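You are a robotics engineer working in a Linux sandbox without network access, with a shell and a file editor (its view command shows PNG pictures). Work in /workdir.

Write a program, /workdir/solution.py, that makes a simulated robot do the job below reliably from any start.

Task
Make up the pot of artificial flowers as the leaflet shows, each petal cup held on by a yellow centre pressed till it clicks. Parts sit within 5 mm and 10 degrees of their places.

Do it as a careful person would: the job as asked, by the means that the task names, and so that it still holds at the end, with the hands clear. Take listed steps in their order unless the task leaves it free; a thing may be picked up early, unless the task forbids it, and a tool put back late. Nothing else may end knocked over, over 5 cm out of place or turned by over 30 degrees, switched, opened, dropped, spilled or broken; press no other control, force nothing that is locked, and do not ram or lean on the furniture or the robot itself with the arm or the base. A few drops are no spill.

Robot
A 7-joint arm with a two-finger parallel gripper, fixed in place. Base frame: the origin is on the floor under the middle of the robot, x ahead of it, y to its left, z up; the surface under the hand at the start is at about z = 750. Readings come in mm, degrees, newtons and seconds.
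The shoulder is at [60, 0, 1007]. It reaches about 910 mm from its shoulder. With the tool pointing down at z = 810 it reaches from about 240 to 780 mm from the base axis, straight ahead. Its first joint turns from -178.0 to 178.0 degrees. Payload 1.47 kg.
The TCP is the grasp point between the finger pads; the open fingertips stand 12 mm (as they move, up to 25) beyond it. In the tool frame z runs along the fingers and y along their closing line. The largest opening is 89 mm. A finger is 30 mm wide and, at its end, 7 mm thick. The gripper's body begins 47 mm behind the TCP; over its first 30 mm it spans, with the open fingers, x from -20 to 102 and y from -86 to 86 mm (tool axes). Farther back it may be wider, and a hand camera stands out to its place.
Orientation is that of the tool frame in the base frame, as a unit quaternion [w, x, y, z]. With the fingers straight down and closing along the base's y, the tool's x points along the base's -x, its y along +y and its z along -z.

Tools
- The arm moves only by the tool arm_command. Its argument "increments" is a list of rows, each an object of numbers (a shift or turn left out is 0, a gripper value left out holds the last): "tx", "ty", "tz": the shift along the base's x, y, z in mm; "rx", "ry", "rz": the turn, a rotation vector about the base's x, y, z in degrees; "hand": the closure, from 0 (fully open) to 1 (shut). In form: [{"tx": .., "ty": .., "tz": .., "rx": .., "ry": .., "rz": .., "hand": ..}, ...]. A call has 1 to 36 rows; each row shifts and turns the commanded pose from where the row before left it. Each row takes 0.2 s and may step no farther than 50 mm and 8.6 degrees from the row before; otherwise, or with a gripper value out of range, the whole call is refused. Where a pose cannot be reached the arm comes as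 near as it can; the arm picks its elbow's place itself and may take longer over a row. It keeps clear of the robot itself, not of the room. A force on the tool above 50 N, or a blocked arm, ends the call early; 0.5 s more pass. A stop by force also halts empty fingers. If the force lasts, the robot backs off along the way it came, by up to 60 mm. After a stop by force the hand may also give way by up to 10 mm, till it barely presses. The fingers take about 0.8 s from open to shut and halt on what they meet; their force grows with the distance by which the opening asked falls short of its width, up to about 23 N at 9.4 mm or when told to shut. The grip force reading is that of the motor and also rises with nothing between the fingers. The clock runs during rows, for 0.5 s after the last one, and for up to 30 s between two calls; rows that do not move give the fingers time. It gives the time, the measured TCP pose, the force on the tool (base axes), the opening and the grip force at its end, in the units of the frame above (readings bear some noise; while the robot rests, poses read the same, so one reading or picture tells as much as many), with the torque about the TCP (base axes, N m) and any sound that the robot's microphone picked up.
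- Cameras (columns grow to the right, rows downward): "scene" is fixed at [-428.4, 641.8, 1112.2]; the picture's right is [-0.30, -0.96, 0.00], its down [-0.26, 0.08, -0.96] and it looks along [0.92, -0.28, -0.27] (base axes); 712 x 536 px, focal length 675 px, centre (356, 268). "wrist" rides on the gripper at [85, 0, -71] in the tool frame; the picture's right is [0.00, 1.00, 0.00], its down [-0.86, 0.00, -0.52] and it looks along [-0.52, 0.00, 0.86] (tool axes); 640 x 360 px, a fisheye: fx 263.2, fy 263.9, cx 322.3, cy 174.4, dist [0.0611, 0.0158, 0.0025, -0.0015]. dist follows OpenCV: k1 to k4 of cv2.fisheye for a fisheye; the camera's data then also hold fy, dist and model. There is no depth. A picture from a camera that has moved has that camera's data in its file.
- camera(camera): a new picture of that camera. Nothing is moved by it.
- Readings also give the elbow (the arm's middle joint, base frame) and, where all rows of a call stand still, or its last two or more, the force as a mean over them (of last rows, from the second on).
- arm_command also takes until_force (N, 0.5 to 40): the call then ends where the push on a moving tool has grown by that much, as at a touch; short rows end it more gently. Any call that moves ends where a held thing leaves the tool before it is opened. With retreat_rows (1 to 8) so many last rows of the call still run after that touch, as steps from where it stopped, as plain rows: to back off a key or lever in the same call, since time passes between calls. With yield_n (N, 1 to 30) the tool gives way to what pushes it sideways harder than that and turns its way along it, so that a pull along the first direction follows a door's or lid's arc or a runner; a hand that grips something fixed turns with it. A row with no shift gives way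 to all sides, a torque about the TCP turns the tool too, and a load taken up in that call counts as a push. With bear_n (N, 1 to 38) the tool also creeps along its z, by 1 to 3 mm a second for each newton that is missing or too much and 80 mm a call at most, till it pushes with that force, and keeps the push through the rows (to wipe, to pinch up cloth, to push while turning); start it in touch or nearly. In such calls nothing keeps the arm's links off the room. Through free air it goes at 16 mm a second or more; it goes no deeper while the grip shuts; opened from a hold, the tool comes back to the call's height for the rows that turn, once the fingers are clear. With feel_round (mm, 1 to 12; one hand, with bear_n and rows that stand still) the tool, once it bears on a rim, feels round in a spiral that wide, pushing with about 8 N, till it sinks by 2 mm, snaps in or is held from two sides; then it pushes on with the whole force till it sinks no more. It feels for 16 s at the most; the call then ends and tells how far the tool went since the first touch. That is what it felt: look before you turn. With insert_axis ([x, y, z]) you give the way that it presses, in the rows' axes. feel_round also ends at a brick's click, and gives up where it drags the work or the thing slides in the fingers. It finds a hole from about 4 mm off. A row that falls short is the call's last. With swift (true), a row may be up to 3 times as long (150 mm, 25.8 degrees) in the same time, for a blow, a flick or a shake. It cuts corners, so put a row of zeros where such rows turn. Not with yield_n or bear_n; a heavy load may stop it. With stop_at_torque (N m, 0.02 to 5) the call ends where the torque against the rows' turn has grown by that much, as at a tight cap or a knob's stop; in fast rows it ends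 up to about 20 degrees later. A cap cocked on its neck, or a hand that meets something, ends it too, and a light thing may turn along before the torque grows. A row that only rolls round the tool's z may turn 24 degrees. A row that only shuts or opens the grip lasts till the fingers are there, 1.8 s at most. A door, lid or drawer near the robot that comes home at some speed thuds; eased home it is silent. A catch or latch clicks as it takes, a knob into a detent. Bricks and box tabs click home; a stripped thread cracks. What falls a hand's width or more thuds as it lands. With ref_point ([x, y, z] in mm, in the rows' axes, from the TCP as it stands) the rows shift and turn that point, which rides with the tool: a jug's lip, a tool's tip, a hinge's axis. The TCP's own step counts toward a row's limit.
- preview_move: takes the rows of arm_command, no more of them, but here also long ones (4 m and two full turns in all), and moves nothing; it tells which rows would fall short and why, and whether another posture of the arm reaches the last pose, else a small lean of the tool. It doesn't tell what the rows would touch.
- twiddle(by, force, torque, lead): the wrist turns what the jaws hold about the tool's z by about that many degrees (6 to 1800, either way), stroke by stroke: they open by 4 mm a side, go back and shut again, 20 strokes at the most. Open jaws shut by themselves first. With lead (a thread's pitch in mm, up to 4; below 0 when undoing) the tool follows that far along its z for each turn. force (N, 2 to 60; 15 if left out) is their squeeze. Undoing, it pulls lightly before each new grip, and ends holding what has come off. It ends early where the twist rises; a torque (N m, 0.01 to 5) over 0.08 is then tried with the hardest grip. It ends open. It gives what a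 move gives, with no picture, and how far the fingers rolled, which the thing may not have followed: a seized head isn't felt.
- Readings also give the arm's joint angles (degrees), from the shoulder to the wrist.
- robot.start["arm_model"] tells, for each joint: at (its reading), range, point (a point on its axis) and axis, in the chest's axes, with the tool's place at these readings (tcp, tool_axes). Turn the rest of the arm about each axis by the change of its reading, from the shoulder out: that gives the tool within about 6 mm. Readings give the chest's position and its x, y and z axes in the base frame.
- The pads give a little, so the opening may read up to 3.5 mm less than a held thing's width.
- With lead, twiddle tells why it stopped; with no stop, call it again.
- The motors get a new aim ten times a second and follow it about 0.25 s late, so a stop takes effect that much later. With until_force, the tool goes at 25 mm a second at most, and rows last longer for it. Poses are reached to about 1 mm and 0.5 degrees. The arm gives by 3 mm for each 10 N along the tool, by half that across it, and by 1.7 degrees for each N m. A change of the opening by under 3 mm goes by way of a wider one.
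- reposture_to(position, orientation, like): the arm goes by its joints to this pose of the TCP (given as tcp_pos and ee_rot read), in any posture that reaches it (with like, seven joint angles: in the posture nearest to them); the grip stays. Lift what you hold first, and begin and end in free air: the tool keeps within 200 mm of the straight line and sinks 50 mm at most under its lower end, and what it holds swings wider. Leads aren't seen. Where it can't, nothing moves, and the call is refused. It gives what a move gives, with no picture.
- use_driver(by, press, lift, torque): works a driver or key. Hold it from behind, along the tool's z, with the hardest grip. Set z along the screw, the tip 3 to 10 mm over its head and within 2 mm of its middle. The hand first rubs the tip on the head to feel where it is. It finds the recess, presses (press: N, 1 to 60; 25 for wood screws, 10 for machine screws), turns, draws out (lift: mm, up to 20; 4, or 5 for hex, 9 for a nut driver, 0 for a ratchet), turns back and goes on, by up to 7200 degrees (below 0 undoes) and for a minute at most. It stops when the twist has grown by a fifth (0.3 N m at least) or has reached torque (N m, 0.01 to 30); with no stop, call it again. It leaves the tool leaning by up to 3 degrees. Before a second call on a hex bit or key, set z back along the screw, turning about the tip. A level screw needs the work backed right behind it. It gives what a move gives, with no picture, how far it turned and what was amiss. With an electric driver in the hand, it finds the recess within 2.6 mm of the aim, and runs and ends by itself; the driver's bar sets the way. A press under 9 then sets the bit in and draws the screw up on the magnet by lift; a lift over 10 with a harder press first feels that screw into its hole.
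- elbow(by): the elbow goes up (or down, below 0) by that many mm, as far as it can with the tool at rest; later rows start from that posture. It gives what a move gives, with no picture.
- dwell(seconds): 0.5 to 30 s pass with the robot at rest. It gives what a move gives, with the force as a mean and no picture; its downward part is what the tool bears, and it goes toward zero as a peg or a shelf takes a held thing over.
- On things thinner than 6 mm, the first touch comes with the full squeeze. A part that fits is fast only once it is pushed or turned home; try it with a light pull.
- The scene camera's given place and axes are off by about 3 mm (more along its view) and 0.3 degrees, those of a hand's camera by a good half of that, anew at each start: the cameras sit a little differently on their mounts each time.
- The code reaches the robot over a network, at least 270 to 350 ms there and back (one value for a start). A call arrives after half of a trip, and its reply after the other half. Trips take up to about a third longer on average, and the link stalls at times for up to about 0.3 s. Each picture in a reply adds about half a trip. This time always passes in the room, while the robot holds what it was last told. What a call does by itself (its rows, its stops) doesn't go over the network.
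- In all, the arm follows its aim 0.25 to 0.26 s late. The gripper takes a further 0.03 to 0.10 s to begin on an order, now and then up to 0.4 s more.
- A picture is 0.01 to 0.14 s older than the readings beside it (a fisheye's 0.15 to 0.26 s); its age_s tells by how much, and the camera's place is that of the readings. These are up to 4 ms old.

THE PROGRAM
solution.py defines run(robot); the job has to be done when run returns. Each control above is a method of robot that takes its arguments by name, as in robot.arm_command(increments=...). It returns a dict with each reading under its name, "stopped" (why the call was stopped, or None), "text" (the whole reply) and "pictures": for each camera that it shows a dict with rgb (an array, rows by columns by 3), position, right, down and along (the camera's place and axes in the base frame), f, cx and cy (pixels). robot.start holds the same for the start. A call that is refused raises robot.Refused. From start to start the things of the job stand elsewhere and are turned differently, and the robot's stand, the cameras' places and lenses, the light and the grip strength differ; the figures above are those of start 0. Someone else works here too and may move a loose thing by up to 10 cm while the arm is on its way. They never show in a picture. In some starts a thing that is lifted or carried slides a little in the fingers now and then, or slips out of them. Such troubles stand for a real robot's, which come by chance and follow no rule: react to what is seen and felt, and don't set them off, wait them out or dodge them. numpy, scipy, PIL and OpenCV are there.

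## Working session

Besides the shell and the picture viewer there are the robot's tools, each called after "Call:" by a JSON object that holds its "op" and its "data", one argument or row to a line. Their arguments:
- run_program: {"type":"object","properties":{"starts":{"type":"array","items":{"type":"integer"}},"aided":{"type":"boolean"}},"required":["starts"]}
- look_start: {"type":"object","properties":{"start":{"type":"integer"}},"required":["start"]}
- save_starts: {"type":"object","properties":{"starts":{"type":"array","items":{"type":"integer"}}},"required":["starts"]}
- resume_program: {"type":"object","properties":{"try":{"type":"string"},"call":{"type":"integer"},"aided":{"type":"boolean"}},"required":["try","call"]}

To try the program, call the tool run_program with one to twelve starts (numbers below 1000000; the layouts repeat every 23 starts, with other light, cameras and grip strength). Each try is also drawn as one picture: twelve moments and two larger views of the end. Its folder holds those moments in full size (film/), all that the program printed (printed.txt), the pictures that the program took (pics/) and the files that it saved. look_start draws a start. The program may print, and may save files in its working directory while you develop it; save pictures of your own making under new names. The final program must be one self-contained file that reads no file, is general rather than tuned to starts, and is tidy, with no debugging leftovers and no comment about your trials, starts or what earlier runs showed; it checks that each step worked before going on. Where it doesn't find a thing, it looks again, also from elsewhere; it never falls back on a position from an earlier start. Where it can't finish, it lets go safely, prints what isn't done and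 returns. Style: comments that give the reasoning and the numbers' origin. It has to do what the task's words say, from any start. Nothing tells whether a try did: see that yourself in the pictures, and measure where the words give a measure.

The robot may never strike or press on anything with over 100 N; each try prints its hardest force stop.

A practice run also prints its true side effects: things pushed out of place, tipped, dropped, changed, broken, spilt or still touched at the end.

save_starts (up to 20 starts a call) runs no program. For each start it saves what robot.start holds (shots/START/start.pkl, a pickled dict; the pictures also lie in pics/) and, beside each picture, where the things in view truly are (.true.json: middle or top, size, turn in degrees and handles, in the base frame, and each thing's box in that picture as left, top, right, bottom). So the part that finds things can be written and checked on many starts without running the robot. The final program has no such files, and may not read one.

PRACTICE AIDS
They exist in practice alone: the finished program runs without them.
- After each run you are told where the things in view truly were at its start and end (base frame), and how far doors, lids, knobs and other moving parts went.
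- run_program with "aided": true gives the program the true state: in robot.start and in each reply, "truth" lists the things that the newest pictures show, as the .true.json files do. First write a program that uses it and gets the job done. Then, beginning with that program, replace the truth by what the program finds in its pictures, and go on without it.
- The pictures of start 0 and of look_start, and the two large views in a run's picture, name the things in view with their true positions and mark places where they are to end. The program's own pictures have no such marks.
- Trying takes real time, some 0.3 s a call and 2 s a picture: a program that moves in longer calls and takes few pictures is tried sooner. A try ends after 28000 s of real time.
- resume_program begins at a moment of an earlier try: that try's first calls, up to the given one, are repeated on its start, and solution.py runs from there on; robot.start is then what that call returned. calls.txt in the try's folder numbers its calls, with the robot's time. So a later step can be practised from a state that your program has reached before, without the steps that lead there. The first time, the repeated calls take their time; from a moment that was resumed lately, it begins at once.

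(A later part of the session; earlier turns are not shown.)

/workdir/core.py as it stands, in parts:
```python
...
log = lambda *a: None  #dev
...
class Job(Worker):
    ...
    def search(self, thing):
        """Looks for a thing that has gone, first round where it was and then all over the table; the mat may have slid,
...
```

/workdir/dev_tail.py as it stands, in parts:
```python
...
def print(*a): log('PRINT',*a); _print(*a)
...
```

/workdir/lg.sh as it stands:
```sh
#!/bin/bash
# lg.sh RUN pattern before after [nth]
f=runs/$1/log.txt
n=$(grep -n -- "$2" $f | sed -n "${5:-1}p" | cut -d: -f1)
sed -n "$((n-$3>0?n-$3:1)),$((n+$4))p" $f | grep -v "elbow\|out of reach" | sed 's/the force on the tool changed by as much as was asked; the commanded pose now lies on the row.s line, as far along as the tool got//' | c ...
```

Call:
{"op": "run_program", "data": {
  "starts": [0,1,2,4,5,7,9,11,12,14,17,22],
  "aided": true
}}

```text
start 0: the program ran to its end; ended at 1384 s after 610 calls; force stops 0; side effects: posy stem3 on the floor; picture: runs/029_start0/film.png
truly, at the start (base frame, mm): square pot middle [413.0, 414.0, 791.0], turned -50.0 degrees; stem block middle [141.0, 590.0, 775.0], turned -91.0 degrees; flower stem middle [395.0, 579.0, 825.0], turned -45.0 degrees; petal cup middle [481.0, 322.0, 770.0], turned 14.0 degrees; flower stem middle [357.0, 618.0, 825.0], turned -45.0 degrees; petal cup middle [535.0, 223.0, 770.0], turned 122.0 degrees; flower stem middle [318.0, 658.0, 825.0], turned -45.0 degrees; petal cup middle [375.0, 267.0, 770.0], turned 100.0 degrees; flower stem middle [280.0, 697.0, 825.0], turned -45.0 degrees; petal cup middle [472.0, 162.0, 770.0], turned -99.0 degrees; leaf sprig middle [296.0, 510.0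, 773.0], turned 169.0 degrees; leaf sprig middle [110.0, 517.0, 771.0], turned -25.0 degrees; leaf sprig middle [235.0, 362.0, 770.0], turned -82.0 degrees; leaf sprig middle [226.0, 593.0, 774.0], turned 7.0 degrees; bud spike middle [581.0, 369.0, 848.0], turned -45.0 degrees; flower centre middle [622.0, 280.0, 770.0], turned -121.0 degrees
truly, at the end (base frame, mm): square pot middle [413.0, 414.0, 791.0], turned -50.0 degrees; stem block middle [413.0, 414.0, 819.0], turned -140.0 degrees; flower stem middle [437.0, 434.0, 870.0], turned -12.0 degrees; petal cup middle [481.0, 322.0, 770.0], turned 14.0 degrees; flower stem middle [393.0, 438.0, 870.0], turned 119.0 degrees; petal cup middle [453.0, 448.0, 927.0], turned 87.0 degrees; flower stem middle [389.0, 393.0, 870.0], turned -174.0 degrees; petal cup middle [373.0, 379.0, 927.0], turned 20.0 degrees; petal cup middle [380.0, 455.0, 927.0], turned 121.0 degrees; leaf sprig middle [453.0, 411.0, 855.0], turned 157.0 degrees; leaf sprig middle [373.0, 417.0, 856.0], turned 124.0 degrees; leaf sprig middle [416.0, 453.0, 855.0], turned 124.0 degrees; leaf sprig middle [410.0, 373.0, 855.0], turned 25.0 degrees; bud spike middle [413.0, 414.0, 896.0], turned -79.0 degrees; flower centre middle [622.0, 280.0, 770.0], turned -121.0 degrees; flower centre middle [372.0, 378.0, 933.0], turned -3.0 degrees
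Setback: the flower stem does not show in the fingers.
Setback: there is no clear way there.
Left out: no flower stem is to be found.
Setback: it slipped out of the fingers.
Left out: no flower stem is to be found.
Not done: the flower stem at hole (0, -1) of the block.
Not done: the petal cup at hole (0, -1) of the block.
Not done: the flower centre at hole (0, -1) of the block.

start 1: the program ran to its end; ended at 1605 s after 685 calls; force stops 0; side effects: none; picture: runs/029_start1/film.png
truly, at the start (base frame, mm): square pot middle [485.0, -19.0, 791.0], turned 118.0 degrees; stem block middle [331.0, -17.0, 775.0], turned -91.0 degrees; flower stem middle [543.0, 98.0, 825.0], turned -91.0 degrees; petal cup middle [416.0, -143.0, 770.0], turned -146.0 degrees; flower stem middle [544.0, 153.0, 825.0], turned -91.0 degrees; petal cup middle [444.0, -247.0, 770.0], turned 57.0 degrees; flower stem middle [545.0, 208.0, 825.0], turned -91.0 degrees; petal cup middle [272.0, -92.0, 770.0], turned 126.0 degrees; flower stem middle [546.0, 263.0, 825.0], turned -91.0 degrees; petal cup middle [325.0, -249.0, 770.0], turned 42.0 degrees; leaf sprig middle [286.0, 97.0, 770.0], turned 135.0 degrees; leaf sprig middle [518.0, 185.0, 789.0], turned 59.0 degrees; leaf sprig middle [398.0, 327.0, 768.0], turned -12.0 degrees; leaf sprig middle [258.0, 206.0, 768.0], turned 110.0 degrees; bud spike middle [522.0, -181.0, 848.0], turned -91.0 degrees; flower centre middle [518.0, -298.0, 770.0], turned -111.0 degrees
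truly, at the end (base frame, mm): square pot middle [485.0, -18.0, 791.0], turned 118.0 degrees; stem block middle [484.0, -18.0, 819.0], turned -62.0 degrees; flower stem middle [376.0, 455.0, 755.0], turned -151.0 degrees; petal cup middle [460.0, 28.0, 927.0], turned 138.0 degrees; flower stem middle [457.0, -33.0, 870.0], turned -8.0 degrees; petal cup middle [438.0, -44.0, 927.0], turned 22.0 degrees; flower stem middle [513.0, -3.0, 870.0], turned 40.0 degrees; petal cup middle [272.0, -92.0, 770.0], turned 126.0 degrees; flower stem middle [470.0, 10.0, 870.0], turned 115.0 degrees; petal cup middle [531.0, 7.0, 927.0], turned 30.0 degrees; leaf sprig middle [523.0, -30.0, 855.0], turned 102.0 degrees; leaf sprig middle [472.0, -56.0, 855.0], turned -57.0 degrees; leaf sprig middle [496.0, 20.0, 856.0], turned -63.0 degrees; leaf sprig middle [446.0, -6.0, 855.0], turned -2.0 degrees; bud spike middle [487.0, -17.0, 896.0], turned -139.0 degrees; flower centre middle [532.0, 7.0, 933.0], turned -111.0 degrees
Setback: the flower stem does not show in the fingers.
Setback: the flower stem is not where it was taken to be.
Left out: no flower stem is to be found.
Setback: it slipped out of the fingers.
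Left out: no flower stem is to be found.
Not done: the flower stem at hole (0, -1) of the block.
Not done: the petal cup at hole (0, -1) of the block.
Not done: the flower centre at hole (0, -1) of the block.

start 2: the program ran to its end; ended at 1842 s after 791 calls; force stops 0; side effects: posy stem0 on the floor; picture: runs/029_start2/film.png
truly, at the start (base frame, mm): square pot middle [502.0, -9.0, 791.0], turned -89.0 degrees; stem block middle [367.0, -11.0, 775.0], turned -89.0 degrees; flower stem middle [575.0, 112.0, 825.0], turned -89.0 degrees; petal cup middle [433.0, -125.0, 770.0], turned -89.0 degrees; flower stem middle [574.0, 167.0, 825.0], turned -89.0 degrees; petal cup middle [435.0, -210.0, 770.0], turned -89.0 degrees; flower stem middle [573.0, 222.0, 825.0], turned -89.0 degrees; petal cup middle [289.0, -82.0, 766.0], turned 14.0 degrees; flower stem middle [572.0, 277.0, 825.0], turned -89.0 degrees; petal cup middle [333.0, -178.0, 770.0], turned 153.0 degrees; leaf sprig middle [420.0, 78.0, 773.0], turned 52.0 degrees; leaf sprig middle [568.0, -55.0, 773.0], turned -26.0 degrees; leaf sprig middle [506.0, 322.0, 768.0], turned 140.0 degrees; leaf sprig middle [389.0, 234.0, 773.0], turned 53.0 degrees; bud spike middle [564.0, -168.0, 848.0], turned -89.0 degrees; flower centre middle [639.0, -274.0, 762.0], turned -8.0 degrees
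truly, at the end (base frame, mm): square pot middle [502.0, -9.0, 791.0], turned -89.0 degrees; stem block middle [502.0, -10.0, 819.0], turned -179.0 degrees; petal cup middle [449.0, -9.0, 927.0], turned 12.0 degrees; flower stem middle [534.0, -9.0, 870.0], turned 36.0 degrees; petal cup middle [502.0, 43.0, 927.0], turned -49.0 degrees; flower stem middle [470.0, -9.0, 870.0], turned -32.0 degrees; petal cup middle [289.0, -82.0, 766.0], turned 14.0 degrees; flower stem middle [502.0, 22.0, 870.0], turned 95.0 degrees; petal cup middle [555.0, -8.0, 927.0], turned 129.0 degrees; leaf sprig middle [531.0, -37.0, 855.0], turned 106.0 degrees; leaf sprig middle [530.0, 19.0, 855.0], turned 175.0 degrees; leaf sprig middle [474.0, -39.0, 855.0], turned -26.0 degrees; leaf sprig middle [473.0, 19.0, 855.0], turned -152.0 degrees; bud spike middle [493.0, 10.0, 840.0], turned -154.0 degrees; flower centre middle [639.0, -274.0, 762.0], turned -8.0 degrees; flower centre middle [448.0, -9.0, 933.0], turned 101.0 degrees
Setback: the flower stem does not show in the fingers.
Setback: the fingers missed the flower stem.
Setback: the flower stem is not where it was taken to be.
Left out: no flower stem is to be found.
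Setback: it slipped out of the fingers.
Left out: no bud spike is to be found.
Left out: no flower stem is to be found.
Left out: no bud spike is to be found.
Not done: the flower stem at hole (0, -1) of the block.
Not done: the petal cup at hole (0, -1) of the block.
Not done: the flower centre at hole (0, -1) of the block.
Not done: the bud spike at hole (0, 0) of the block.

start 4: the program ran to its end; ended at 1926 s after 753 calls; force stops 0; side effects: none; picture: runs/029_start4/film.png
truly, at the start (base frame, mm): square pot middle [441.0, 406.0, 791.0], turned 75.0 degrees; stem block middle [313.0, 307.0, 775.0], turned 40.0 degrees; flower stem middle [434.0, 528.0, 825.0], turned -44.0 degrees; petal cup middle [496.0, 289.0, 770.0], turned -140.0 degrees; flower stem middle [394.0, 566.0, 825.0], turned -46.0 degrees; petal cup middle [566.0, 202.0, 770.0], turned -44.0 degrees; flower stem middle [354.0, 604.0, 825.0], turned -44.0 degrees; petal cup middle [445.0, 181.0, 770.0], turned -6.0 degrees; flower stem middle [315.0, 642.0, 825.0], turned -44.0 degrees; petal cup middle [507.0, 141.0, 770.0], turned -44.0 degrees; leaf sprig middle [189.0, 524.0, 774.0], turned 23.0 degrees; leaf sprig middle [489.0, 565.0, 768.0], turned -170.0 degrees; leaf sprig middle [375.0, 519.0, 773.0], turned -130.0 degrees; leaf sprig middle [167.0, 534.0, 768.0], turned -139.0 degrees; bud spike middle [626.0, 324.0, 848.0], turned -44.0 degrees; flower centre middle [792.0, 322.0, 762.0], turned 77.0 degrees
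truly, at the end (base frame, mm): square pot middle [441.0, 406.0, 791.0], turned 75.0 degrees; stem block middle [440.0, 405.0, 819.0], turned 75.0 degrees; flower stem middle [449.0, 436.0, 870.0], turned 85.0 degrees; petal cup middle [496.0, 289.0, 770.0], turned -140.0 degrees; flower stem middle [410.0, 414.0, 870.0], turned 177.0 degrees; petal cup middle [429.0, 354.0, 927.0], turned 89.0 degrees; flower stem middle [388.0, 549.0, 782.0], turned -54.0 degrees; petal cup middle [390.0, 420.0, 927.0], turned 40.0 degrees; flower stem middle [433.0, 374.0, 870.0], turned 63.0 degrees; petal cup middle [454.0, 456.0, 927.0], turned -127.0 degrees; leaf sprig middle [405.0, 385.0, 855.0], turned -90.0 degrees; leaf sprig middle [475.0, 425.0, 855.0], turned 68.0 degrees; leaf sprig middle [461.0, 371.0, 856.0], turned 168.0 degrees; leaf sprig middle [420.0, 440.0, 855.0], turned -120.0 degrees; bud spike middle [439.0, 407.0, 896.0], turned -136.0 degrees; flower centre middle [428.0, 352.0, 933.0], turned 162.0 degrees
Setback: it slipped out of the fingers.
Setback: the fingers missed the flower stem.
Setback: the fingers missed the flower stem.
Setback: the fingers missed the flower stem.
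Setback: the fingers missed the flower stem.
Setback: the fingers missed the flower stem.
Setback: the fingers missed the flower stem.
Setback: the fingers missed the flower stem.
Setback: the fingers missed the flower stem.
Setback: it slipped out of the fingers.
Setback: the flower stem cannot be grasped where it is.
Setback: the flower stem cannot be grasped where it is.
Setback: the flower stem cannot be grasped where it is.
Setback: the flower stem cannot be grasped where it is.
Setback: the flower stem cannot be grasped where it is.
Setback: the flower stem cannot be grasped where it is.
Setback: the flower stem cannot be grasped where it is.
Setback: the flower stem cannot be grasped where it is.
Setback: the flower stem cannot be grasped where it is.
Not done: the flower stem at hole (0, -1) of the block.
Not done: the petal cup at hole (0, -1) of the block.
Not done: the flower centre at hole (0, -1) of the block.

start 5: the program ran to its end; ended at 1736 s after 802 calls; force stops 0; side effects: posy stem0 on the floor; picture: runs/029_start5/film.png
truly, at the start (base frame, mm): square pot middle [441.0, 422.0, 791.0], turned -45.0 degrees; stem block middle [323.0, 344.0, 775.0], turned 162.0 degrees; flower stem middle [410.0, 560.0, 825.0], turned -45.0 degrees; petal cup middle [503.0, 326.0, 770.0], turned -30.0 degrees; flower stem middle [372.0, 599.0, 825.0], turned -45.0 degrees; petal cup middle [549.0, 263.0, 770.0], turned 70.0 degrees; flower stem middle [333.0, 639.0, 825.0], turned -45.0 degrees; petal cup middle [396.0, 269.0, 770.0], turned 132.0 degrees; flower stem middle [294.0, 678.0, 825.0], turned -45.0 degrees; petal cup middle [448.0, 135.0, 770.0], turned -138.0 degrees; leaf sprig middle [95.0, 507.0, 771.0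], turned -12.0 degrees; leaf sprig middle [512.0, 555.0, 768.0], turned -12.0 degrees; leaf sprig middle [275.0, 439.0, 792.0], turned 114.0 degrees; leaf sprig middle [235.0, 592.0, 773.0], turned -57.0 degrees; bud spike middle [597.0, 351.0, 848.0], turned -45.0 degrees; flower centre middle [742.0, 346.0, 762.0], turned -68.0 degrees
truly, at the end (base frame, mm): square pot middle [441.0, 422.0, 791.0], turned -45.0 degrees; stem block middle [442.0, 422.0, 819.0], turned 134.0 degrees; petal cup middle [505.0, 326.0, 770.0], turned -43.0 degrees; flower stem middle [419.0, 445.0, 870.0], turned 122.0 degrees; petal cup middle [480.0, 459.0, 927.0], turned -140.0 degrees; flower stem middle [465.0, 444.0, 870.0], turned -17.0 degrees; petal cup middle [405.0, 385.0, 927.0], turned 63.0 degrees; flower stem middle [420.0, 400.0, 870.0], turned 41.0 degrees; petal cup middle [404.0, 459.0, 927.0], turned -176.0 degrees; leaf sprig middle [402.0, 423.0, 855.0], turned -61.0 degrees; leaf sprig middle [482.0, 422.0, 856.0], turned -128.0 degrees; leaf sprig middle [442.0, 382.0, 855.0], turned 25.0 degrees; leaf sprig middle [442.0, 462.0, 855.0], turned -144.0 degrees; bud spike middle [442.0, 424.0, 896.0], turned 101.0 degrees; flower centre middle [742.0, 346.0, 762.0], turned -68.0 degrees; flower centre middle [404.0, 384.0, 933.0], turned 135.0 degrees
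Setback: the flower stem does not show in the fingers.
Setback: there is no clear way there.
Left out: no flower stem is to be found.
Setback: the petal cup is not where it was taken to be.
Setback: the petal cup does not go in.
Setback: it slipped out of the fingers.
Setback: the flower stem is not where it was taken to be.
Left out: no flower stem is to be found.
Not done: the flower stem at hole (0, -1) of the block.
Not done: the petal cup at hole (0, -1) of the block.
Not done: the flower centre at hole (0, -1) of the block.

start 7: the program ran to its end; ended at 2484 s after 921 calls; force stops 0; side effects: none; picture: runs/029_start7/film.png
truly, at the start (base frame, mm): square pot middle [508.0, 107.0, 791.0], turned -90.0 degrees; stem block middle [336.0, 138.0, 775.0], turned 46.0 degrees; flower stem middle [584.0, 227.0, 825.0], turned -90.0 degrees; petal cup middle [478.0, 1.0, 770.0], turned -2.0 degrees; flower stem middle [584.0, 282.0, 825.0], turned -90.0 degrees; petal cup middle [475.0, -83.0, 770.0], turned 158.0 degrees; flower stem middle [584.0, 337.0, 825.0], turned -90.0 degrees; petal cup middle [396.0, 30.0, 770.0], turned -108.0 degrees; flower stem middle [584.0, 392.0, 825.0], turned -90.0 degrees; petal cup middle [337.0, -120.0, 770.0], turned -47.0 degrees; leaf sprig middle [666.0, -36.0, 768.0], turned 102.0 degrees; leaf sprig middle [520.0, 445.0, 768.0], turned 148.0 degrees; leaf sprig middle [447.0, 307.0, 773.0], turned -8.0 degrees; leaf sprig middle [369.0, 279.0, 776.0], turned -165.0 degrees; bud spike middle [568.0, -53.0, 848.0], turned -90.0 degrees; flower centre middle [593.0, -142.0, 770.0], turned 75.0 degrees
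truly, at the end (base frame, mm): square pot middle [509.0, 107.0, 791.0], turned -90.0 degrees; stem block middle [509.0, 107.0, 819.0], turned 0.0 degrees; flower stem middle [509.0, 138.0, 870.0], turned -125.0 degrees; petal cup middle [507.0, 54.0, 927.0], turned -167.0 degrees; flower stem middle [540.0, 106.0, 870.0], turned -36.0 degrees; petal cup middle [561.0, 105.0, 927.0], turned 54.0 degrees; flower stem middle [477.0, 107.0, 870.0], turned -35.0 degrees; petal cup middle [456.0, 109.0, 927.0], turned 156.0 degrees; flower stem middle [508.0, 75.0, 870.0], turned 32.0 degrees; petal cup middle [511.0, 159.0, 927.0], turned -50.0 degrees; leaf sprig middle [537.0, 78.0, 855.0], turned 80.0 degrees; leaf sprig middle [481.0, 135.0, 855.0], turned -172.0 degrees; leaf sprig middle [537.0, 135.0, 856.0], turned -81.0 degrees; leaf sprig middle [480.0, 79.0, 856.0], turned 96.0 degrees; bud spike middle [510.0, 109.0, 896.0], turned -79.0 degrees; flower centre middle [454.0, 108.0, 933.0], turned -172.0 degrees
Setback: it slipped out of the fingers.
Setback: the fingers missed the flower stem.
Setback: it slipped out of the fingers.
Setback: a finger met something on its way to the flower centre.
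Setback: a finger met something on its way to the flower centre.
Setback: a finger met something on its way to the flower centre.
Setback: a finger met something on its way to the flower centre.
Setback: a finger met something on its way to the flower centre.
Setback: the fingers missed the flower centre.
Setback: the fingers missed the flower centre.
Setback: the fingers missed the flower centre.
Setback: the flower centre is not where it was taken to be.
Setback: it slipped out of the fingers.
Setback: the fingers missed the flower centre.
Setback: the fingers missed the flower centre.
Setback: the fingers missed the flower centre.
Setback: the flower centre is not where it was taken to be.
Setback: the fingers missed the flower centre.
Setback: the fingers missed the flower centre.
Setback: a finger met something on its way to the flower centre.
Setback: a finger met something on its way to the flower centre.
Setback: a finger met something on its way to the flower centre.
Not done: the flower centre at hole (0, -1) of the block.

start 9: the program ran to its end; ended at 1462 s after 625 calls; force stops 0; side effects: none; picture: runs/029_start9/film.png
truly, at the start (base frame, mm): square pot middle [436.0, 354.0, 791.0], turned -43.0 degrees; stem block middle [314.0, 261.0, 775.0], turned 153.0 degrees; flower stem middle [399.0, 491.0, 825.0], turned -43.0 degrees; petal cup middle [473.0, 200.0, 770.0], turned 59.0 degrees; flower stem middle [358.0, 528.0, 825.0], turned -43.0 degrees; petal cup middle [535.0, 167.0, 770.0], turned -43.0 degrees; flower stem middle [318.0, 566.0, 825.0], turned -43.0 degrees; petal cup middle [383.0, 105.0, 764.0], turned -141.0 degrees; flower stem middle [278.0, 603.0, 825.0], turned -43.0 degrees; petal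 cup middle [478.0, 56.0, 770.0], turned -165.0 degrees; leaf sprig middle [306.0, 497.0, 773.0], turned 151.0 degrees; leaf sprig middle [275.0, 540.0, 775.0], turned 84.0 degrees; leaf sprig middle [260.0, 307.0, 780.0], turned 179.0 degrees; leaf sprig middle [119.0, 430.0, 773.0], turned -127.0 degrees; bud spike middle [594.0, 289.0, 848.0], turned -43.0 degrees; flower centre middle [675.0, 246.0, 770.0], turned -160.0 degrees
truly, at the end (base frame, mm): square pot middle [436.0, 354.0, 791.0], turned -43.0 degrees; stem block middle [435.0, 355.0, 819.0], turned 137.0 degrees; flower stem middle [456.0, 379.0, 870.0], turned 101.0 degrees; petal cup middle [397.0, 392.0, 927.0], turned -122.0 degrees; flower stem middle [413.0, 332.0, 870.0], turned -120.0 degrees; petal cup middle [398.0, 317.0, 927.0], turned 64.0 degrees; flower stem middle [458.0, 333.0, 870.0], turned -55.0 degrees; petal cup middle [474.0, 319.0, 927.0], turned -31.0 degrees; flower stem middle [412.0, 377.0, 870.0], turned -81.0 degrees; petal cup middle [470.0, 394.0, 927.0], turned -53.0 degrees; leaf sprig middle [475.0, 357.0, 855.0], turned 132.0 degrees; leaf sprig middle [436.0, 315.0, 855.0], turned -21.0 degrees; leaf sprig middle [395.0, 353.0, 856.0], turned 53.0 degrees; leaf sprig middle [433.0, 395.0, 855.0], turned -138.0 degrees; bud spike middle [435.0, 356.0, 896.0], turned 169.0 degrees; flower centre middle [475.0, 318.0, 933.0], turned -145.0 degrees
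Setback: the fingers missed the flower stem.
Setback: the petal cup does not show in the fingers.
Setback: it slipped out of the fingers.
The pot of flowers is made up.

start 11: the program ran to its end; ended at 1486 s after 601 calls; force stops 0; side effects: none; picture: runs/029_start11/film.png
truly, at the start (base frame, mm): square pot middle [469.0, 383.0, 791.0], turned 87.0 degrees; stem block middle [307.0, 293.0, 775.0], turned -45.0 degrees; flower stem middle [371.0, 526.0, 825.0], turned -45.0 degrees; petal cup middle [434.0, 257.0, 770.0], turned -45.0 degrees; flower stem middle [332.0, 565.0, 825.0], turned -45.0 degrees; petal cup middle [461.0, 197.0, 770.0], turned -134.0 degrees; flower stem middle [293.0, 604.0, 825.0], turned -45.0 degrees; petal cup middle [296.0, 186.0, 764.0], turned -163.0 degrees; flower stem middle [254.0, 643.0, 825.0], turned -45.0 degrees; petal cup middle [421.0, 88.0, 770.0], turned 131.0 degrees; leaf sprig middle [249.0, 451.0, 773.0], turned -138.0 degrees; leaf sprig middle [267.0, 509.0, 773.0], turned -3.0 degrees; leaf sprig middle [219.0, 321.0, 773.0], turned 44.0 degrees; leaf sprig middle [120.0, 588.0, 765.0], turned 170.0 degrees; bud spike middle [558.0, 317.0, 848.0], turned -45.0 degrees; flower centre middle [682.0, 272.0, 770.0], turned 150.0 degrees
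truly, at the end (base frame, mm): square pot middle [469.0, 383.0, 791.0], turned 87.0 degrees; stem block middle [470.0, 383.0, 819.0], turned -3.0 degrees; flower stem middle [472.0, 415.0, 870.0], turned 76.0 degrees; petal cup middle [467.0, 330.0, 927.0], turned -81.0 degrees; flower stem middle [468.0, 351.0, 870.0], turned -105.0 degrees; petal cup middle [417.0, 386.0, 927.0], turned -84.0 degrees; flower stem middle [438.0, 385.0, 870.0], turned -49.0 degrees; petal cup middle [522.0, 379.0, 927.0], turned -132.0 degrees; flower stem middle [501.0, 381.0, 870.0], turned -14.0 degrees; petal cup middle [473.0, 435.0, 927.0], turned 23.0 degrees; leaf sprig middle [443.0, 413.0, 855.0], turned -180.0 degrees; leaf sprig middle [499.0, 410.0, 855.0], turned 123.0 degrees; leaf sprig middle [440.0, 356.0, 855.0], turned -8.0 degrees; leaf sprig middle [497.0, 354.0, 856.0], turned 131.0 degrees; bud spike middle [467.0, 383.0, 896.0], turned -34.0 degrees; flower centre middle [467.0, 329.0, 933.0], turned 142.0 degrees
Setback: it slipped out of the fingers.
Setback: it slipped out of the fingers.
The pot of flowers is made up.

start 12: the program crashed; ended at 2542 s after 1001 calls; force stops 0; side effects: none; picture: runs/029_start12/film.png
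truly, at the start (base frame, mm): square pot middle [434.0, 408.0, 791.0], turned -163.0 degrees; stem block middle [248.0, 352.0, 775.0], turned -45.0 degrees; flower stem middle [342.0, 554.0, 825.0], turned -45.0 degrees; petal cup middle [404.0, 285.0, 770.0], turned -45.0 degrees; flower stem middle [303.0, 593.0, 825.0], turned -45.0 degrees; petal cup middle [473.0, 187.0, 770.0], turned 139.0 degrees; flower stem middle [264.0, 632.0, 825.0], turned -45.0 degrees; petal cup middle [314.0, 237.0, 770.0], turned 156.0 degrees; flower stem middle [226.0, 671.0, 825.0], turned -45.0 degrees; petal cup middle [362.0, 142.0, 770.0], turned -20.0 degrees; leaf sprig middle [332.0, 443.0, 773.0], turned 34.0 degrees; leaf sprig middle [169.0, 371.0, 773.0], turned 13.0 degrees; leaf sprig middle [80.0, 450.0, 773.0], turned 47.0 degrees; leaf sprig middle [126.0, 538.0, 773.0], turned 35.0 degrees; bud spike middle [528.0, 344.0, 848.0], turned -45.0 degrees; flower centre middle [640.0, 309.0, 770.0], turned 138.0 degrees
truly, at the end (base frame, mm): square pot middle [435.0, 408.0, 791.0], turned -163.0 degrees; stem block middle [435.0, 408.0, 819.0], turned -73.0 degrees; petal cup middle [404.0, 285.0, 770.0], turned -45.0 degrees; flower stem middle [466.0, 417.0, 870.0], turned -19.0 degrees; petal cup middle [486.0, 422.0, 927.0], turned -75.0 degrees; flower stem middle [404.0, 400.0, 870.0], turned 5.0 degrees; petal cup middle [419.0, 458.0, 927.0], turned 106.0 degrees; flower stem middle [486.0, 135.0, 763.0], turned -151.0 degrees; petal cup middle [384.0, 395.0, 927.0], turned 65.0 degrees; leaf sprig middle [417.0, 372.0, 855.0], turned 2.0 degrees; leaf sprig middle [400.0, 427.0, 855.0], turned -67.0 degrees; leaf sprig middle [454.0, 443.0,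 855.0], turned -132.0 degrees; leaf sprig middle [470.0, 388.0, 855.0], turned 71.0 degrees; bud spike middle [436.0, 410.0, 896.0], turned 24.0 degrees; flower centre middle [640.0, 309.0, 770.0], turned 138.0 degrees; flower centre middle [487.0, 423.0, 933.0], turned 76.0 degrees
Setback: the flower stem does not show in the fingers.
Setback: the fingers missed the flower stem.
Setback: the fingers missed the flower stem.
Setback: the fingers missed the flower stem.
Setback: the fingers missed the flower stem.
Setback: the fingers missed the flower stem.
Setback: a finger met something on its way to the flower stem.
Setback: the fingers missed the flower stem.
Setback: the fingers missed the flower stem.
Setback: the flower stem cannot be grasped where it is.
Setback: the petal cup is not where it was taken to be.
Setback: it slipped out of the fingers.
Setback: the flower stem cannot be grasped where it is.
drill too long

start 14: the program ran to its end; ended at 1385 s after 613 calls; force stops 0; side effects: none; picture: runs/029_start14/film.png
truly, at the start (base frame, mm): square pot middle [564.0, -76.0, 791.0], turned -32.0 degrees; stem block middle [374.0, -60.0, 775.0], turned -90.0 degrees; flower stem middle [584.0, 60.0, 825.0], turned -90.0 degrees; petal cup middle [401.0, -141.0, 770.0], turned 120.0 degrees; flower stem middle [584.0, 115.0, 825.0], turned -90.0 degrees; petal cup middle [456.0, -266.0, 770.0], turned -124.0 degrees; flower stem middle [584.0, 170.0, 825.0], turned -90.0 degrees; petal cup middle [309.0, -160.0, 770.0], turned 149.0 degrees; flower stem middle [584.0, 225.0, 825.0], turned -90.0 degrees; petal cup middle [290.0, -258.0, 764.0], turned -138.0 degrees; leaf sprig middle [407.0, 217.0, 773.0], turned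 -173.0 degrees; leaf sprig middle [463.0, 283.0, 768.0], turned -41.0 degrees; leaf sprig middle [415.0, 6.0, 773.0], turned -6.0 degrees; leaf sprig middle [340.0, 200.0, 772.0], turned -108.0 degrees; bud spike middle [569.0, -220.0, 848.0], turned -90.0 degrees; flower centre middle [608.0, -288.0, 770.0], turned -119.0 degrees
truly, at the end (base frame, mm): square pot middle [564.0, -76.0, 791.0], turned -32.0 degrees; stem block middle [564.0, -76.0, 819.0], turned -31.0 degrees; flower stem middle [581.0, -49.0, 870.0], turned -157.0 degrees; petal cup middle [519.0, -48.0, 927.0], turned 36.0 degrees; flower stem middle [537.0, -59.0, 870.0], turned -67.0 degrees; petal cup middle [593.0, -32.0, 927.0], turned -120.0 degrees; flower stem middle [591.0, -93.0, 870.0], turned 133.0 degrees; petal cup middle [535.0, -120.0, 927.0], turned 148.0 degrees; flower stem middle [547.0, -103.0, 870.0], turned -123.0 degrees; petal cup middle [608.0, -104.0, 927.0], turned 10.0 degrees; leaf sprig middle [525.0, -86.0, 855.0], turned -45.0 degrees; leaf sprig middle [574.0, -115.0, 856.0], turned 138.0 degrees; leaf sprig middle [555.0, -37.0, 855.0], turned 164.0 degrees; leaf sprig middle [602.0, -67.0, 856.0], turned -75.0 degrees; bud spike middle [567.0, -77.0, 896.0], turned -87.0 degrees; flower centre middle [609.0, -105.0, 933.0], turned -134.0 degrees
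Setback: the flower stem does not go in.
Setback: the petal cup does not show in the fingers.
Setback: it slipped out of the fingers.
The pot of flowers is made up.

start 17: the program ran to its end; ended at 1405 s after 621 calls; force stops 0; side effects: none; picture: runs/029_start17/film.png
truly, at the start (base frame, mm): square pot middle [471.0, 393.0, 791.0], turned -95.0 degrees; stem block middle [371.0, 324.0, 775.0], turned 132.0 degrees; flower stem middle [366.0, 520.0, 825.0], turned -44.0 degrees; petal cup middle [434.0, 252.0, 770.0], turned -44.0 degrees; flower stem middle [327.0, 558.0, 825.0], turned -44.0 degrees; petal cup middle [495.0, 193.0, 770.0], turned -44.0 degrees; flower stem middle [287.0, 596.0, 825.0], turned -44.0 degrees; petal cup middle [337.0, 192.0, 770.0], turned -7.0 degrees; flower stem middle [248.0, 634.0, 825.0], turned -44.0 degrees; petal cup middle [398.0, 131.0, 770.0], turned 146.0 degrees; leaf sprig middle [53.0, 529.0, 768.0], turned 22.0 degrees; leaf sprig middle [103.0, 590.0, 768.0], turned 38.0 degrees; leaf sprig middle [283.0, 517.0, 778.0], turned 142.0 degrees; leaf sprig middle [152.0, 384.0, 773.0], turned -24.0 degrees; bud spike middle [557.0, 314.0, 848.0], turned -44.0 degrees; flower centre middle [635.0, 284.0, 770.0], turned -98.0 degrees
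truly, at the end (base frame, mm): square pot middle [471.0, 393.0, 791.0], turned -95.0 degrees; stem block middle [471.0, 393.0, 819.0], turned 86.0 degrees; flower stem middle [440.0, 396.0, 870.0], turned -16.0 degrees; petal cup middle [466.0, 341.0, 927.0], turned -87.0 degrees; flower stem middle [503.0, 391.0, 870.0], turned -17.0 degrees; petal cup middle [524.0, 390.0, 927.0], turned 120.0 degrees; flower stem middle [474.0, 425.0, 870.0], turned 74.0 degrees; petal cup middle [419.0, 399.0, 927.0], turned -134.0 degrees; flower stem middle [468.0, 361.0, 870.0], turned 74.0 degrees; petal cup middle [477.0, 445.0, 927.0], turned 43.0 degrees; leaf sprig middle [441.0, 367.0, 856.0], turned 83.0 degrees; leaf sprig middle [502.0, 419.0, 856.0], turned -59.0 degrees; leaf sprig middle [498.0, 363.0, 855.0], turned 115.0 degrees; leaf sprig middle [445.0, 424.0, 855.0], turned -110.0 degrees; bud spike middle [472.0, 391.0, 896.0], turned 110.0 degrees; flower centre middle [417.0, 399.0, 933.0], turned 134.0 degrees
Setback: the flower centre cannot be put in as it is held.
Setback: it slipped out of the fingers.
The pot of flowers is made up.

start 22: the program ran to its end; ended at 2215 s after 881 calls; force stops 0; side effects: none; picture: runs/029_start22/film.png
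truly, at the start (base frame, mm): square pot middle [531.0, -149.0, 791.0], turned -9.0 degrees; stem block middle [423.0, -107.0, 775.0], turned -180.0 degrees; flower stem middle [585.0, 40.0, 825.0], turned -91.0 degrees; petal cup middle [438.0, -193.0, 770.0], turned -91.0 degrees; flower stem middle [586.0, 95.0, 825.0], turned -91.0 degrees; petal cup middle [420.0, -259.0, 770.0], turned -93.0 degrees; flower stem middle [587.0, 150.0, 825.0], turned -91.0 degrees; petal cup middle [338.0, -200.0, 770.0], turned 64.0 degrees; flower stem middle [587.0, 205.0, 825.0], turned -91.0 degrees; petal cup middle [336.0, -277.0, 771.0], turned -90.0 degrees; leaf sprig middle [466.0, -13.0, 773.0], turned -110.0 degrees; leaf sprig middle [451.0, 60.0, 775.0], turned 18.0 degrees; leaf sprig middle [563.0, -40.0, 773.0], turned -68.0 degrees; leaf sprig middle [363.0, -22.0, 773.0], turned 132.0 degrees; bud spike middle [568.0, -240.0, 848.0], turned -91.0 degrees; flower centre middle [592.0, -319.0, 770.0], turned -38.0 degrees
truly, at the end (base frame, mm): square pot middle [531.0, -149.0, 791.0], turned -9.0 degrees; stem block middle [531.0, -149.0, 819.0], turned -99.0 degrees; flower stem middle [536.0, -117.0, 870.0], turned -134.0 degrees; petal cup middle [584.0, -156.0, 927.0], turned -178.0 degrees; flower stem middle [500.0, -143.0, 870.0], turned 159.0 degrees; petal cup middle [480.0, -139.0, 927.0], turned -11.0 degrees; flower stem middle [563.0, -153.0, 870.0], turned 157.0 degrees; petal cup middle [523.0, -201.0, 927.0], turned -73.0 degrees; flower stem middle [526.0, -180.0, 870.0], turned 46.0 degrees; petal cup middle [539.0, -97.0, 927.0], turned -50.0 degrees; leaf sprig middle [554.0, -182.0, 855.0], turned 6.0 degrees; leaf sprig middle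 [499.0, -173.0, 855.0], turned -11.0 degrees; leaf sprig middle [508.0, -116.0, 855.0], turned -114.0 degrees; leaf sprig middle [564.0, -125.0, 855.0], turned 85.0 degrees; bud spike middle [532.0, -151.0, 896.0], turned 34.0 degrees; flower centre middle [478.0, -139.0, 933.0], turned -67.0 degrees
Setback: the flower stem does not go in.
Setback: the fingers missed the flower stem.
Setback: the fingers missed the flower stem.
Setback: it slipped out of the fingers.
Setback: it slipped out of the fingers.
The pot of flowers is made up.
```

```bash
cd /workdir; for s in 0 1 2 4 5 7 9 11 12 14 17 22; do echo "-- $s"; awk '/INJECT pin/{n++; k=0} n&&k<40{k++; if(/INJECT pin|held <stem|push flower stem|put down|PRINT|travel/)print; if(/== /)k=99}' runs/029_start$s/log.txt | sed -E 's/ (foot|force) \[/ \1[/; s/the flower //; s/flower //; s/held <stem \[[^]]*\]/held/; s/force\[[^]]*\]//; s/\(\)//' | cut -d' ' -f2- | cut -c1-100 | head -9; done
```

```text
-- 0
p58 INJECT pin 0 128.85 4.40
p59 held t1.2 b178 s0.58> foot[-0.9 -0.5 -0.1] turn 0.39 (0.58 0.58) shows 0.55
p60 push stem foot[0.9 1.4 0.1] force [0.3 -1.4 0.3] True 
p64 INJECT pin -40 122 4.50
p65 held t58.4 b-177 s0.20> foot[6.8 -5.0 -1.5] turn 3.47 (0.20 0.13) shows 0.25
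p66 held t54.9 b-179 s0.14> foot[-0.9 -0.9 0.2] turn 0.74 (0.14 0.19) shows 0.04
p67 held t52.8 b179 s0.16> foot[-5.4 3.2 1.1] turn 2.67 (0.16 0.17) shows 0.21
p67 PRINT Setback: stem does not show in the fingers.
p67 put down stem [159.4 557.6 759.5] 66.00 at [0.3 0.8 63.1] True
-- 1
p56 INJECT pin 0 131.83 4.30
p57 held t0.3 b10 s0.58> foot[1.4 -0.1 0.4] turn 0.43 (0.58 0.58) shows 0.53
p58 push stem foot[-0.1 0.9 3.0] force [-0.5 -0.2 -0.6] True 
p62 INJECT pin -40 122 4.40
p63 held t38.7 b121 s0.04> foot[-3.9 -2.1 -0.5] turn 1.72 (0.04 0.01) shows 0.03
p64 held t23.2 b116 s0.17> foot[-38.2 2.9 -6.3] turn 17.31 (0.05 0.17) shows 0.19
p64 PRINT Setback: stem does not show in the fingers.
p64 put down stem [487.4 197.2 759.5] 66.00 at [-0.1 -0.3 49.8] True
-- 2
p55 INJECT pin 0 129.49 4.40
p56 held t0.4 b55 s0.55> foot[-1.1 -1.2 -0.0] turn 0.72 (0.55 0.55) shows 0.49
p57 push stem foot[-0.1 -0.2 0.2] force [0.4 -0.4 0.2] True 
p61 INJECT pin -40 122 4.50
p62 held t40.7 b121 s0.05> foot[-0.6 -1.8 -0.2] turn 0.67 (0.05 0.00) shows 0.06
p63 held t24.3 b114 s0.13> foot[-37.0 5.5 -6.1] turn 16.95 (0.04 0.13) shows 0.15
p63 PRINT Setback: stem does not show in the fingers.
p63 put down stem [441.3 206.4 759.5] 66.00 at [-0.4 -0.5 50.8] True
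-- 4
p68 INJECT pin 0 130.18 4.30
p69 held t0.6 b163 s0.54> foot[-1.2 0.4 0.4] turn 0.83 (0.54 0.54) shows 0.48
p70 push stem foot[1.1 -1.5 1.9] force [-0.2 -0.6 -0.3] True 
p74 INJECT pin 30 122 4.10
p75 held t31.5 b-30 s0.43> foot[-2.4 0.2 -0.2] turn 1.01 (0.43 0.46) shows 0.00
p76 held t10.0 b-29 s0.51> foot[46.7 0.4 -5.7] turn 20.51 (0.44 0.51) shows 0.53
p77 push stem foot[1.7 0.0 17.0] force [0.2 -0.2 0.1] True 
p78 held t15.8 b-104 s0.69> foot[1.8 -0.5 -0.1] turn 0.65 (0.69 0.69) shows 0.76
p79 push stem foot[1.1 0.1 17.0] force [-0.1 -1.4 0.3] True 
-- 5
p54 INJECT pin 0 131.16 4.30
p55 held t0.4 b-125 s0.71> foot[0.7 -0.3 0.6] turn 0.02 (0.71 0.72) shows 0.72
p56 push stem foot[0.4 0.5 1.9] force [0.2 -0.2 0.0] True 
p60 INJECT pin -40 122 4.10
p61 held t35.8 b-89 s0.16> foot[-10.0 -2.2 -0.7] turn 4.40 (0.16 0.14) shows 0.19
p62 held t38.3 b-88 s0.15> foot[-4.4 -3.6 -0.5] turn 2.20 (0.15 0.16) shows 0.07
p63 held t40.1 b-88 s0.21> foot[0.3 -2.8 0.2] turn 1.18 (0.21 0.17) shows 0.09
p63 PRINT Setback: stem does not show in the fingers.
p63 put down stem [171.5 532.0 759.5] 66.00 at [0.4 -0.2 48.7] True
-- 7
p63 INJECT pin 0 129.11 4.70
p64 held t0.4 b-27 s0.57> foot[1.9 -0.5 -0.1] turn 0.92 (0.57 0.58) shows 0.51
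p65 push stem foot[0.8 0.4 -0.0] force [0.3 -0.6 0.3] True 
-- 9
p62 INJECT pin 0 129.88 4.30
p63 held t0.7 b17 s0.50> foot[-1.3 1.6 -0.1] turn 1.05 (0.50 0.50) shows 0.46
p64 push stem foot[1.8 0.5 1.1] force [-0.8 0.5 -0.7] True 
-- 11
p59 INJECT pin 0 131.06 4.40
p60 held t0.5 b15 s0.45> foot[0.9 1.2 0.3] turn 0.63 (0.45 0.45) shows 0.36
p61 push stem foot[0.7 -0.5 2.1] force [-0.2 -0.2 -0.7] True 
p65 INJECT pin 30 122 4.20
p66 held t9.9 b151 s0.58> foot[47.6 0.2 -4.9] turn 20.69 (0.45 0.58) shows 0.52
p67 push stem foot[1.9 -1.3 17.0] force [0.0 0.1 -0.9] True 
p68 held t15.0 b-93 s0.69> foot[1.3 0.1 0.2] turn 0.36 (0.69 0.69) shows 0.75
p69 push stem foot[-0.8 -0.0 17.5] force [0.1 -0.4 -1.2] True 
p70 push stem foot[2.7 -0.2 16.2] force [-0.6 -0.2 -0.4] True 
-- 12
p59 INJECT pin 0 130.24 4.30
p60 held t0.5 b158 s0.66> foot[-0.2 -0.5 0.5] turn 0.39 (0.66 0.66) shows 0.62
p61 push stem foot[-0.0 -0.3 1.7] force [-0.2 -0.6 -0.2] True 
p65 INJECT pin -40 122 4.10
p66 held t40.9 b-31 s0.08> foot[2.1 0.5 0.2] turn 0.83 (0.08 0.00) shows 0.02
p67 held t38.9 b-33 s0.09> foot[-2.9 4.0 -0.4] turn 2.06 (0.09 0.00) shows 0.04
p68 held t37.2 b-30 s0.10> foot[-6.6 -0.6 -0.3] turn 2.88 (0.10 0.12) shows 0.04
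p68 PRINT Setback: stem does not show in the fingers.
p68 put down stem [444.6 313.8 759.5] 66.00 at [0.8 1.1 49.5] True
-- 14
p58 INJECT pin 0 131.76 4.20
p59 held t0.9 b-64 s0.55> foot[0.2 0.3 0.4] turn 0.18 (0.55 0.55) shows 0.47
p60 push stem foot[-0.2 0.2 2.3] force [0.1 1.0 -0.5] True 
p64 INJECT pin 30 122 4.10
p65 held t8.9 b-59 s0.63> foot[48.8 -1.3 -7.5] turn 21.75 (0.43 0.63) shows 0.66
p66 push stem foot[-0.3 0.3 18.5] force [-0.5 -0.6 -0.6] True 
p67 held t15.3 b-122 s0.71> foot[0.6 0.7 -0.1] turn 0.30 (0.71 0.70) shows 0.77
p68 push stem foot[-0.3 -0.2 18.1] force [0.4 0.3 -1.5] True 
p69 push stem foot[2.0 -0.5 18.0] force [-0.2 -0.0 -0.8] True 
-- 17
p55 INJECT pin 0 127.76 4.80
p56 held t0.6 b164 s0.60> foot[-1.4 0.2 -0.5] turn 0.49 (0.60 0.59) shows 0.53
p57 push stem foot[0.1 -0.1 0.2] force [0.3 0.4 0.3] True 
p61 INJECT pin 30 122 4.70
p62 held t8.6 b147 s0.63> foot[47.6 -0.7 -6.3] turn 21.03 (0.47 0.63) shows 0.70
p63 push stem foot[-0.3 0.2 19.1] force [-0.7 0.3 0.1] True 
p64 held t14.9 b85 s0.65> foot[0.2 0.8 -0.2] turn 0.44 (0.65 0.63) shows 0.59
p65 push stem foot[0.4 1.2 19.0] force [0.3 -0.2 -0.5] True 
p66 push stem foot[2.2 2.2 18.2] force [-1.2 0.5 -0.1] True 
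-- 22
p58 INJECT pin 0 130.20 4.30
p59 held t0.5 b-58 s0.57> foot[-1.0 0.8 0.7] turn 0.81 (0.57 0.57) shows 0.48
p60 push stem foot[0.5 -0.4 -0.2] force [0.1 1.2 -0.6] True 
p66 INJECT pin 30 122 4.40
p67 held t11.7 b-60 s0.52> foot[44.8 0.7 0.1] turn 18.44 (0.39 0.52) shows 0.62
p68 push stem foot[0.4 -0.7 11.4] force [-1.0 0.3 0.4] True 
p69 held t14.5 b173 s0.66> foot[-0.2 -0.6 0.8] turn 0.60 (0.66 0.66) shows 0.74
p70 push stem foot[1.1 -0.8 10.2] force [-0.5 -0.4 -0.4] True 
p71 push stem foot[3.2 -1.9 9.9] force [-0.7 -0.3 -0.7] True 
```

```bash
cd /workdir && export W=165; echo 9; ./lg.sh 029_start9 "cup does not show" 7 3; echo 14; ./lg.sh 029_start14 "cup does not show" 7 3; echo 5; ./lg.sh 029_start5 "cup is not where" 2 22 | grep -v " stem <" ; echo 17; ./lg.sh 029_start17 "cannot be put in" 6 3
```

```text
9
c384 p106 inspect <cup [383.7 107.3 762.0] t0.0 b75 s0.57> moved [-0.8 -0.5 -2.4] scores (0.54 0.54)
c384 p106 fetch <cup [383.7 107.3 762.0] t0.0 b75 s0.57> cost 1.81 0.65 (0.67)
c387 p107 pregrasp <cup [383.7 107.3 762.0] t0.0 b75 s0.57> scores (0.54 0.54 0.46)
c390 p107 grasp (17 0 0 7 14) width 47.60 force [-0.9 -0.2 -0.6] err [-0.3 0.4 0.8]
c392 p108 held <cup [384.1 103.2 787.5] t8.1 b-99 s0.24> foot [-1.9 0.9 -1.9] turn 0.14 (0.24 0.28) shows 0.24
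c394 p109 held <cup [357.9 102.7 787.7] t8.0 b-99 s0.20> foot [-1.9 0.2 -1.9] turn 0.08 (0.20 0.23) shows 0.20
c396 p110 held <cup [433.2 55.5 794.6] t19.2 b-93 s0.27> foot [3.9 0.5 -8.3] turn 11.19 (0.21 0.27) shows 0.27
c396 p110 PRINT Setback: the petal cup does not show in the fingers.
c402 p110 put down petal cup [463.6 115.4 759.3] 0.00 at [0.0 -0.6 0.4] True
c409 p112 inspect <cup [464.0 114.3 770.0] t0.0 b-60 s0.56> moved [0.5 -1.1 -1.2] scores (0.52 0.56)
c409 p112 == petal cup (0 -1)
14
c418 p120 inspect <cup [291.8 -258.6 762.0] t0.0 b-27 s0.51> moved [-0.8 0.2 -3.4] scores (0.48 0.49)
c418 p120 fetch <cup [291.8 -258.6 762.0] t0.0 b-27 s0.51> cost 1.88 0.72 (2.33)
c421 p121 pregrasp <cup [291.8 -258.6 762.0] t0.0 b-27 s0.51> scores (0.48 0.49 0.55)
c424 p121 grasp (17 0 0 7 14) width 48.50 force [0.4 -0.3 -0.1] err [-0.4 -0.3 -0.4]
c426 p122 held <cup [292.3 -259.1 796.7] t13.2 b-150 s0.17> foot [3.2 0.9 -9.7] turn 13.24 (0.11 0.17) shows 0.17
c428 p123 held <cup [266.8 -258.2 786.9] t0.2 b-110 s0.14> foot [0.2 0.1 0.2] turn 0.13 (0.14 0.17) shows 0.14
c430 p124 held <cup [191.7 -308.2 787.2] t0.4 b-80 s0.09> foot [0.2 0.3 0.3] turn 0.15 (0.09 0.10) shows 0.09
c430 p124 PRINT Setback: the petal cup does not show in the fingers.
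c436 p124 put down petal cup [415.1 -279.3 759.3] 0.00 at [0.6 0.0 -1.3] True
c443 p126 inspect <cup [415.6 -280.2 770.0] t0.0 b153 s0.56> moved [0.5 -1.0 -1.2] scores (0.54 0.54)
c443 p126 == petal cup (0 -1)
5
c355 p108 pregrasp <cup [549.2 263.1 770.0] t0.0 b-75 s0.51> scores (0.49 0.53 -0.00)
c359 p110 inspect <cup [543.7 264.2 770.0] t0.0 b-16 s0.01> moved [-5.5 1.1 0.0] scores (0.02 0.01)
c359 p110 PRINT Setback: the petal cup is not where it was taken to be.
c367 p113 search <cup [567.7 212.1 770.0] t0.0 b-76 s0.72>
c367 p113 stock <stem [335.2 495.3 825.1] t3.1 b43 s0.77>
c367 p113 == petal cup (1 0)
c371 p115 inspect <cup [567.9 211.4 770.0] t0.0 b133 s0.55> moved [0.2 -0.8 0.0] scores (0.53 0.55)
c371 p115 fetch <cup [567.9 211.4 770.0] t0.0 b133 s0.55> cost 3.91 3.56 (0.54 0.36 4.70 0.36)
c374 p116 pregrasp <cup [567.9 211.4 770.0] t0.0 b133 s0.55> scores (0.53 0.55 0.58)
c377 p116 grasp (17 -20 0 7 14) width 48.60 force [0.6 0.3 -0.3] err [0.2 -0.1 -0.6]
c379 p117 held <cup [567.4 212.6 796.3] t0.3 b175 s0.50> foot [-0.5 -0.1 -0.5] turn 0.24 (0.50 0.50) shows 0.50
c385 p120 held <cup [488.2 470.0 967.8] t19.6 b44 s0.43> foot [-0.5 0.0 -0.5] turn 0.48 (0.43 0.42) shows 0.43
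c389 p120 push petal cup foot [-0.1 -0.8 1.4] force [0.8 0.8 -1.0] True ()
c393 p121 == petal cup (0 1)
c397 p123 inspect <cup [448.5 135.8 770.0] t0.0 b-148 s0.54> moved [-0.0 -0.1 0.0] scores (0.51 0.53)
c397 p123 fetch <cup [448.5 135.8 770.0] t0.0 b-148 s0.54> cost 0.68 0.65 (0.12 0.06 6.14)
c400 p124 pregrasp <cup [448.5 135.8 770.0] t0.0 b-148 s0.54> scores (0.51 0.53 0.49)
c402 p124 grasp (17 0 0 10 14) width 47.00 force [0.3 -1.1 0.5] err [0.8 0.1 -0.6]
c404 p125 held <cup [449.5 135.2 797.6] t0.2 b-18 s0.50> foot [-0.8 0.7 -0.8] turn 0.12 (0.50 0.51) shows 0.50
c410 p128 held <cup [394.7 470.9 978.8] t21.0 b135 s0.48> foot [3.8 -0.3 -10.3] turn 1.95 (0.29 0.48) shows 0.48
c411 p128 push petal cup foot [0.9 0.4 19.5] force [-0.6 0.6 -0.5] True ()
c418 p131 held <cup [394.5 470.8 968.2] t18.8 b136 s0.49> foot [0.2 0.0 0.2] turn 0.21 (0.49 0.48) shows 0.49
17
c438 p126 == flower centre (0 1)
c443 p128 inspect <centre [553.6 163.6 770.5] t0.0 b0 s0.97> moved [-0.6 -0.9 0.0] scores (0.98 0.94)
c443 p128 fetch <centre [553.6 163.6 770.5] t0.0 b0 s0.97> cost 2.12 1.66 (0.49 0.66 9.45)
c447 p129 pregrasp <centre [553.6 163.6 770.5] t0.0 b0 s0.97> scores (0.98 0.94 0.86)
c454 p129 grasp (18 24 9 4 14) width 12.60 force [-0.4 0.2 0.0] err [-0.5 0.6 0.2]
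c456 p130 held <centre [552.1 163.6 792.3] t14.5 b69 s0.85> foot [-3.0 -0.4 4.3] turn 14.51 (0.78 0.85) shows 0.85
c456 p130 PRINT Setback: the flower centre cannot be put in as it is held.
c459 p130 put down flower centre [485.2 118.8 759.5] 0.00 at [-0.1 -0.3 -4.4] True
c466 p132 inspect <centre [485.5 122.6 770.5] t0.0 b0 s0.99> moved [0.2 3.9 -1.5] scores (0.97 0.99)
c466 p132 == flower centre (0 1)
```

```bash
cd /workdir && python - <<'E'
import glob,re,numpy as np,collections
for b in ('028','029'):
    st=collections.defaultdict(list)
    for d in sorted(glob.glob(f'runs/{b}_*')):
        hold=None
        for l in open(d+'/log.txt'):
            m=re.search(r'grasp (\(.*?\)) width',l)
            if m: hold=re.sub(r' \d+\)','',m[1]); first=True
            m=re.search(r'push (petal cup|flower centre) foot \[(.*?)\] force \[(.*?)\] (\w+) (.*)',l)
            if m:
                z=float(m[2].split()[2]); ok='snap' in m[5] if 'centre' in m[1] else (m[4]=='True' and z<8)
                st[m[1][-3:],hold].append((first,ok)); first=False
    for k,v in sorted(st.items()): print(b,k,'parts',sum(f for f,_ in v),'first ok',sum(f and o for f,o in v),'pushes',len(v))
E
```

```text
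028 ('cup', '(17 -10 0 10') parts 10 first ok 10 pushes 10
028 ('cup', '(17 -20 0 10') parts 6 first ok 6 pushes 6
028 ('cup', '(17 0 0 10') parts 32 first ok 32 pushes 32
028 ('tre', '(20 -15 -8 3.50') parts 40 first ok 40 pushes 40
028 ('tre', '(20 -22 -8 3.50') parts 2 first ok 2 pushes 2
028 ('tre', '(20 15 8 3.50') parts 4 first ok 4 pushes 4
028 ('tre', '(20 22 8 3.50') parts 2 first ok 1 pushes 3
029 ('cup', '(17 -10 0 7') parts 8 first ok 8 pushes 8
029 ('cup', '(17 -20 0 7') parts 1 first ok 1 pushes 1
029 ('cup', '(17 0 0 10') parts 34 first ok 32 pushes 44
029 ('tre', '(18 -24 -9 4') parts 30 first ok 29 pushes 32
029 ('tre', '(18 24 9 4') parts 11 first ok 11 pushes 11
```

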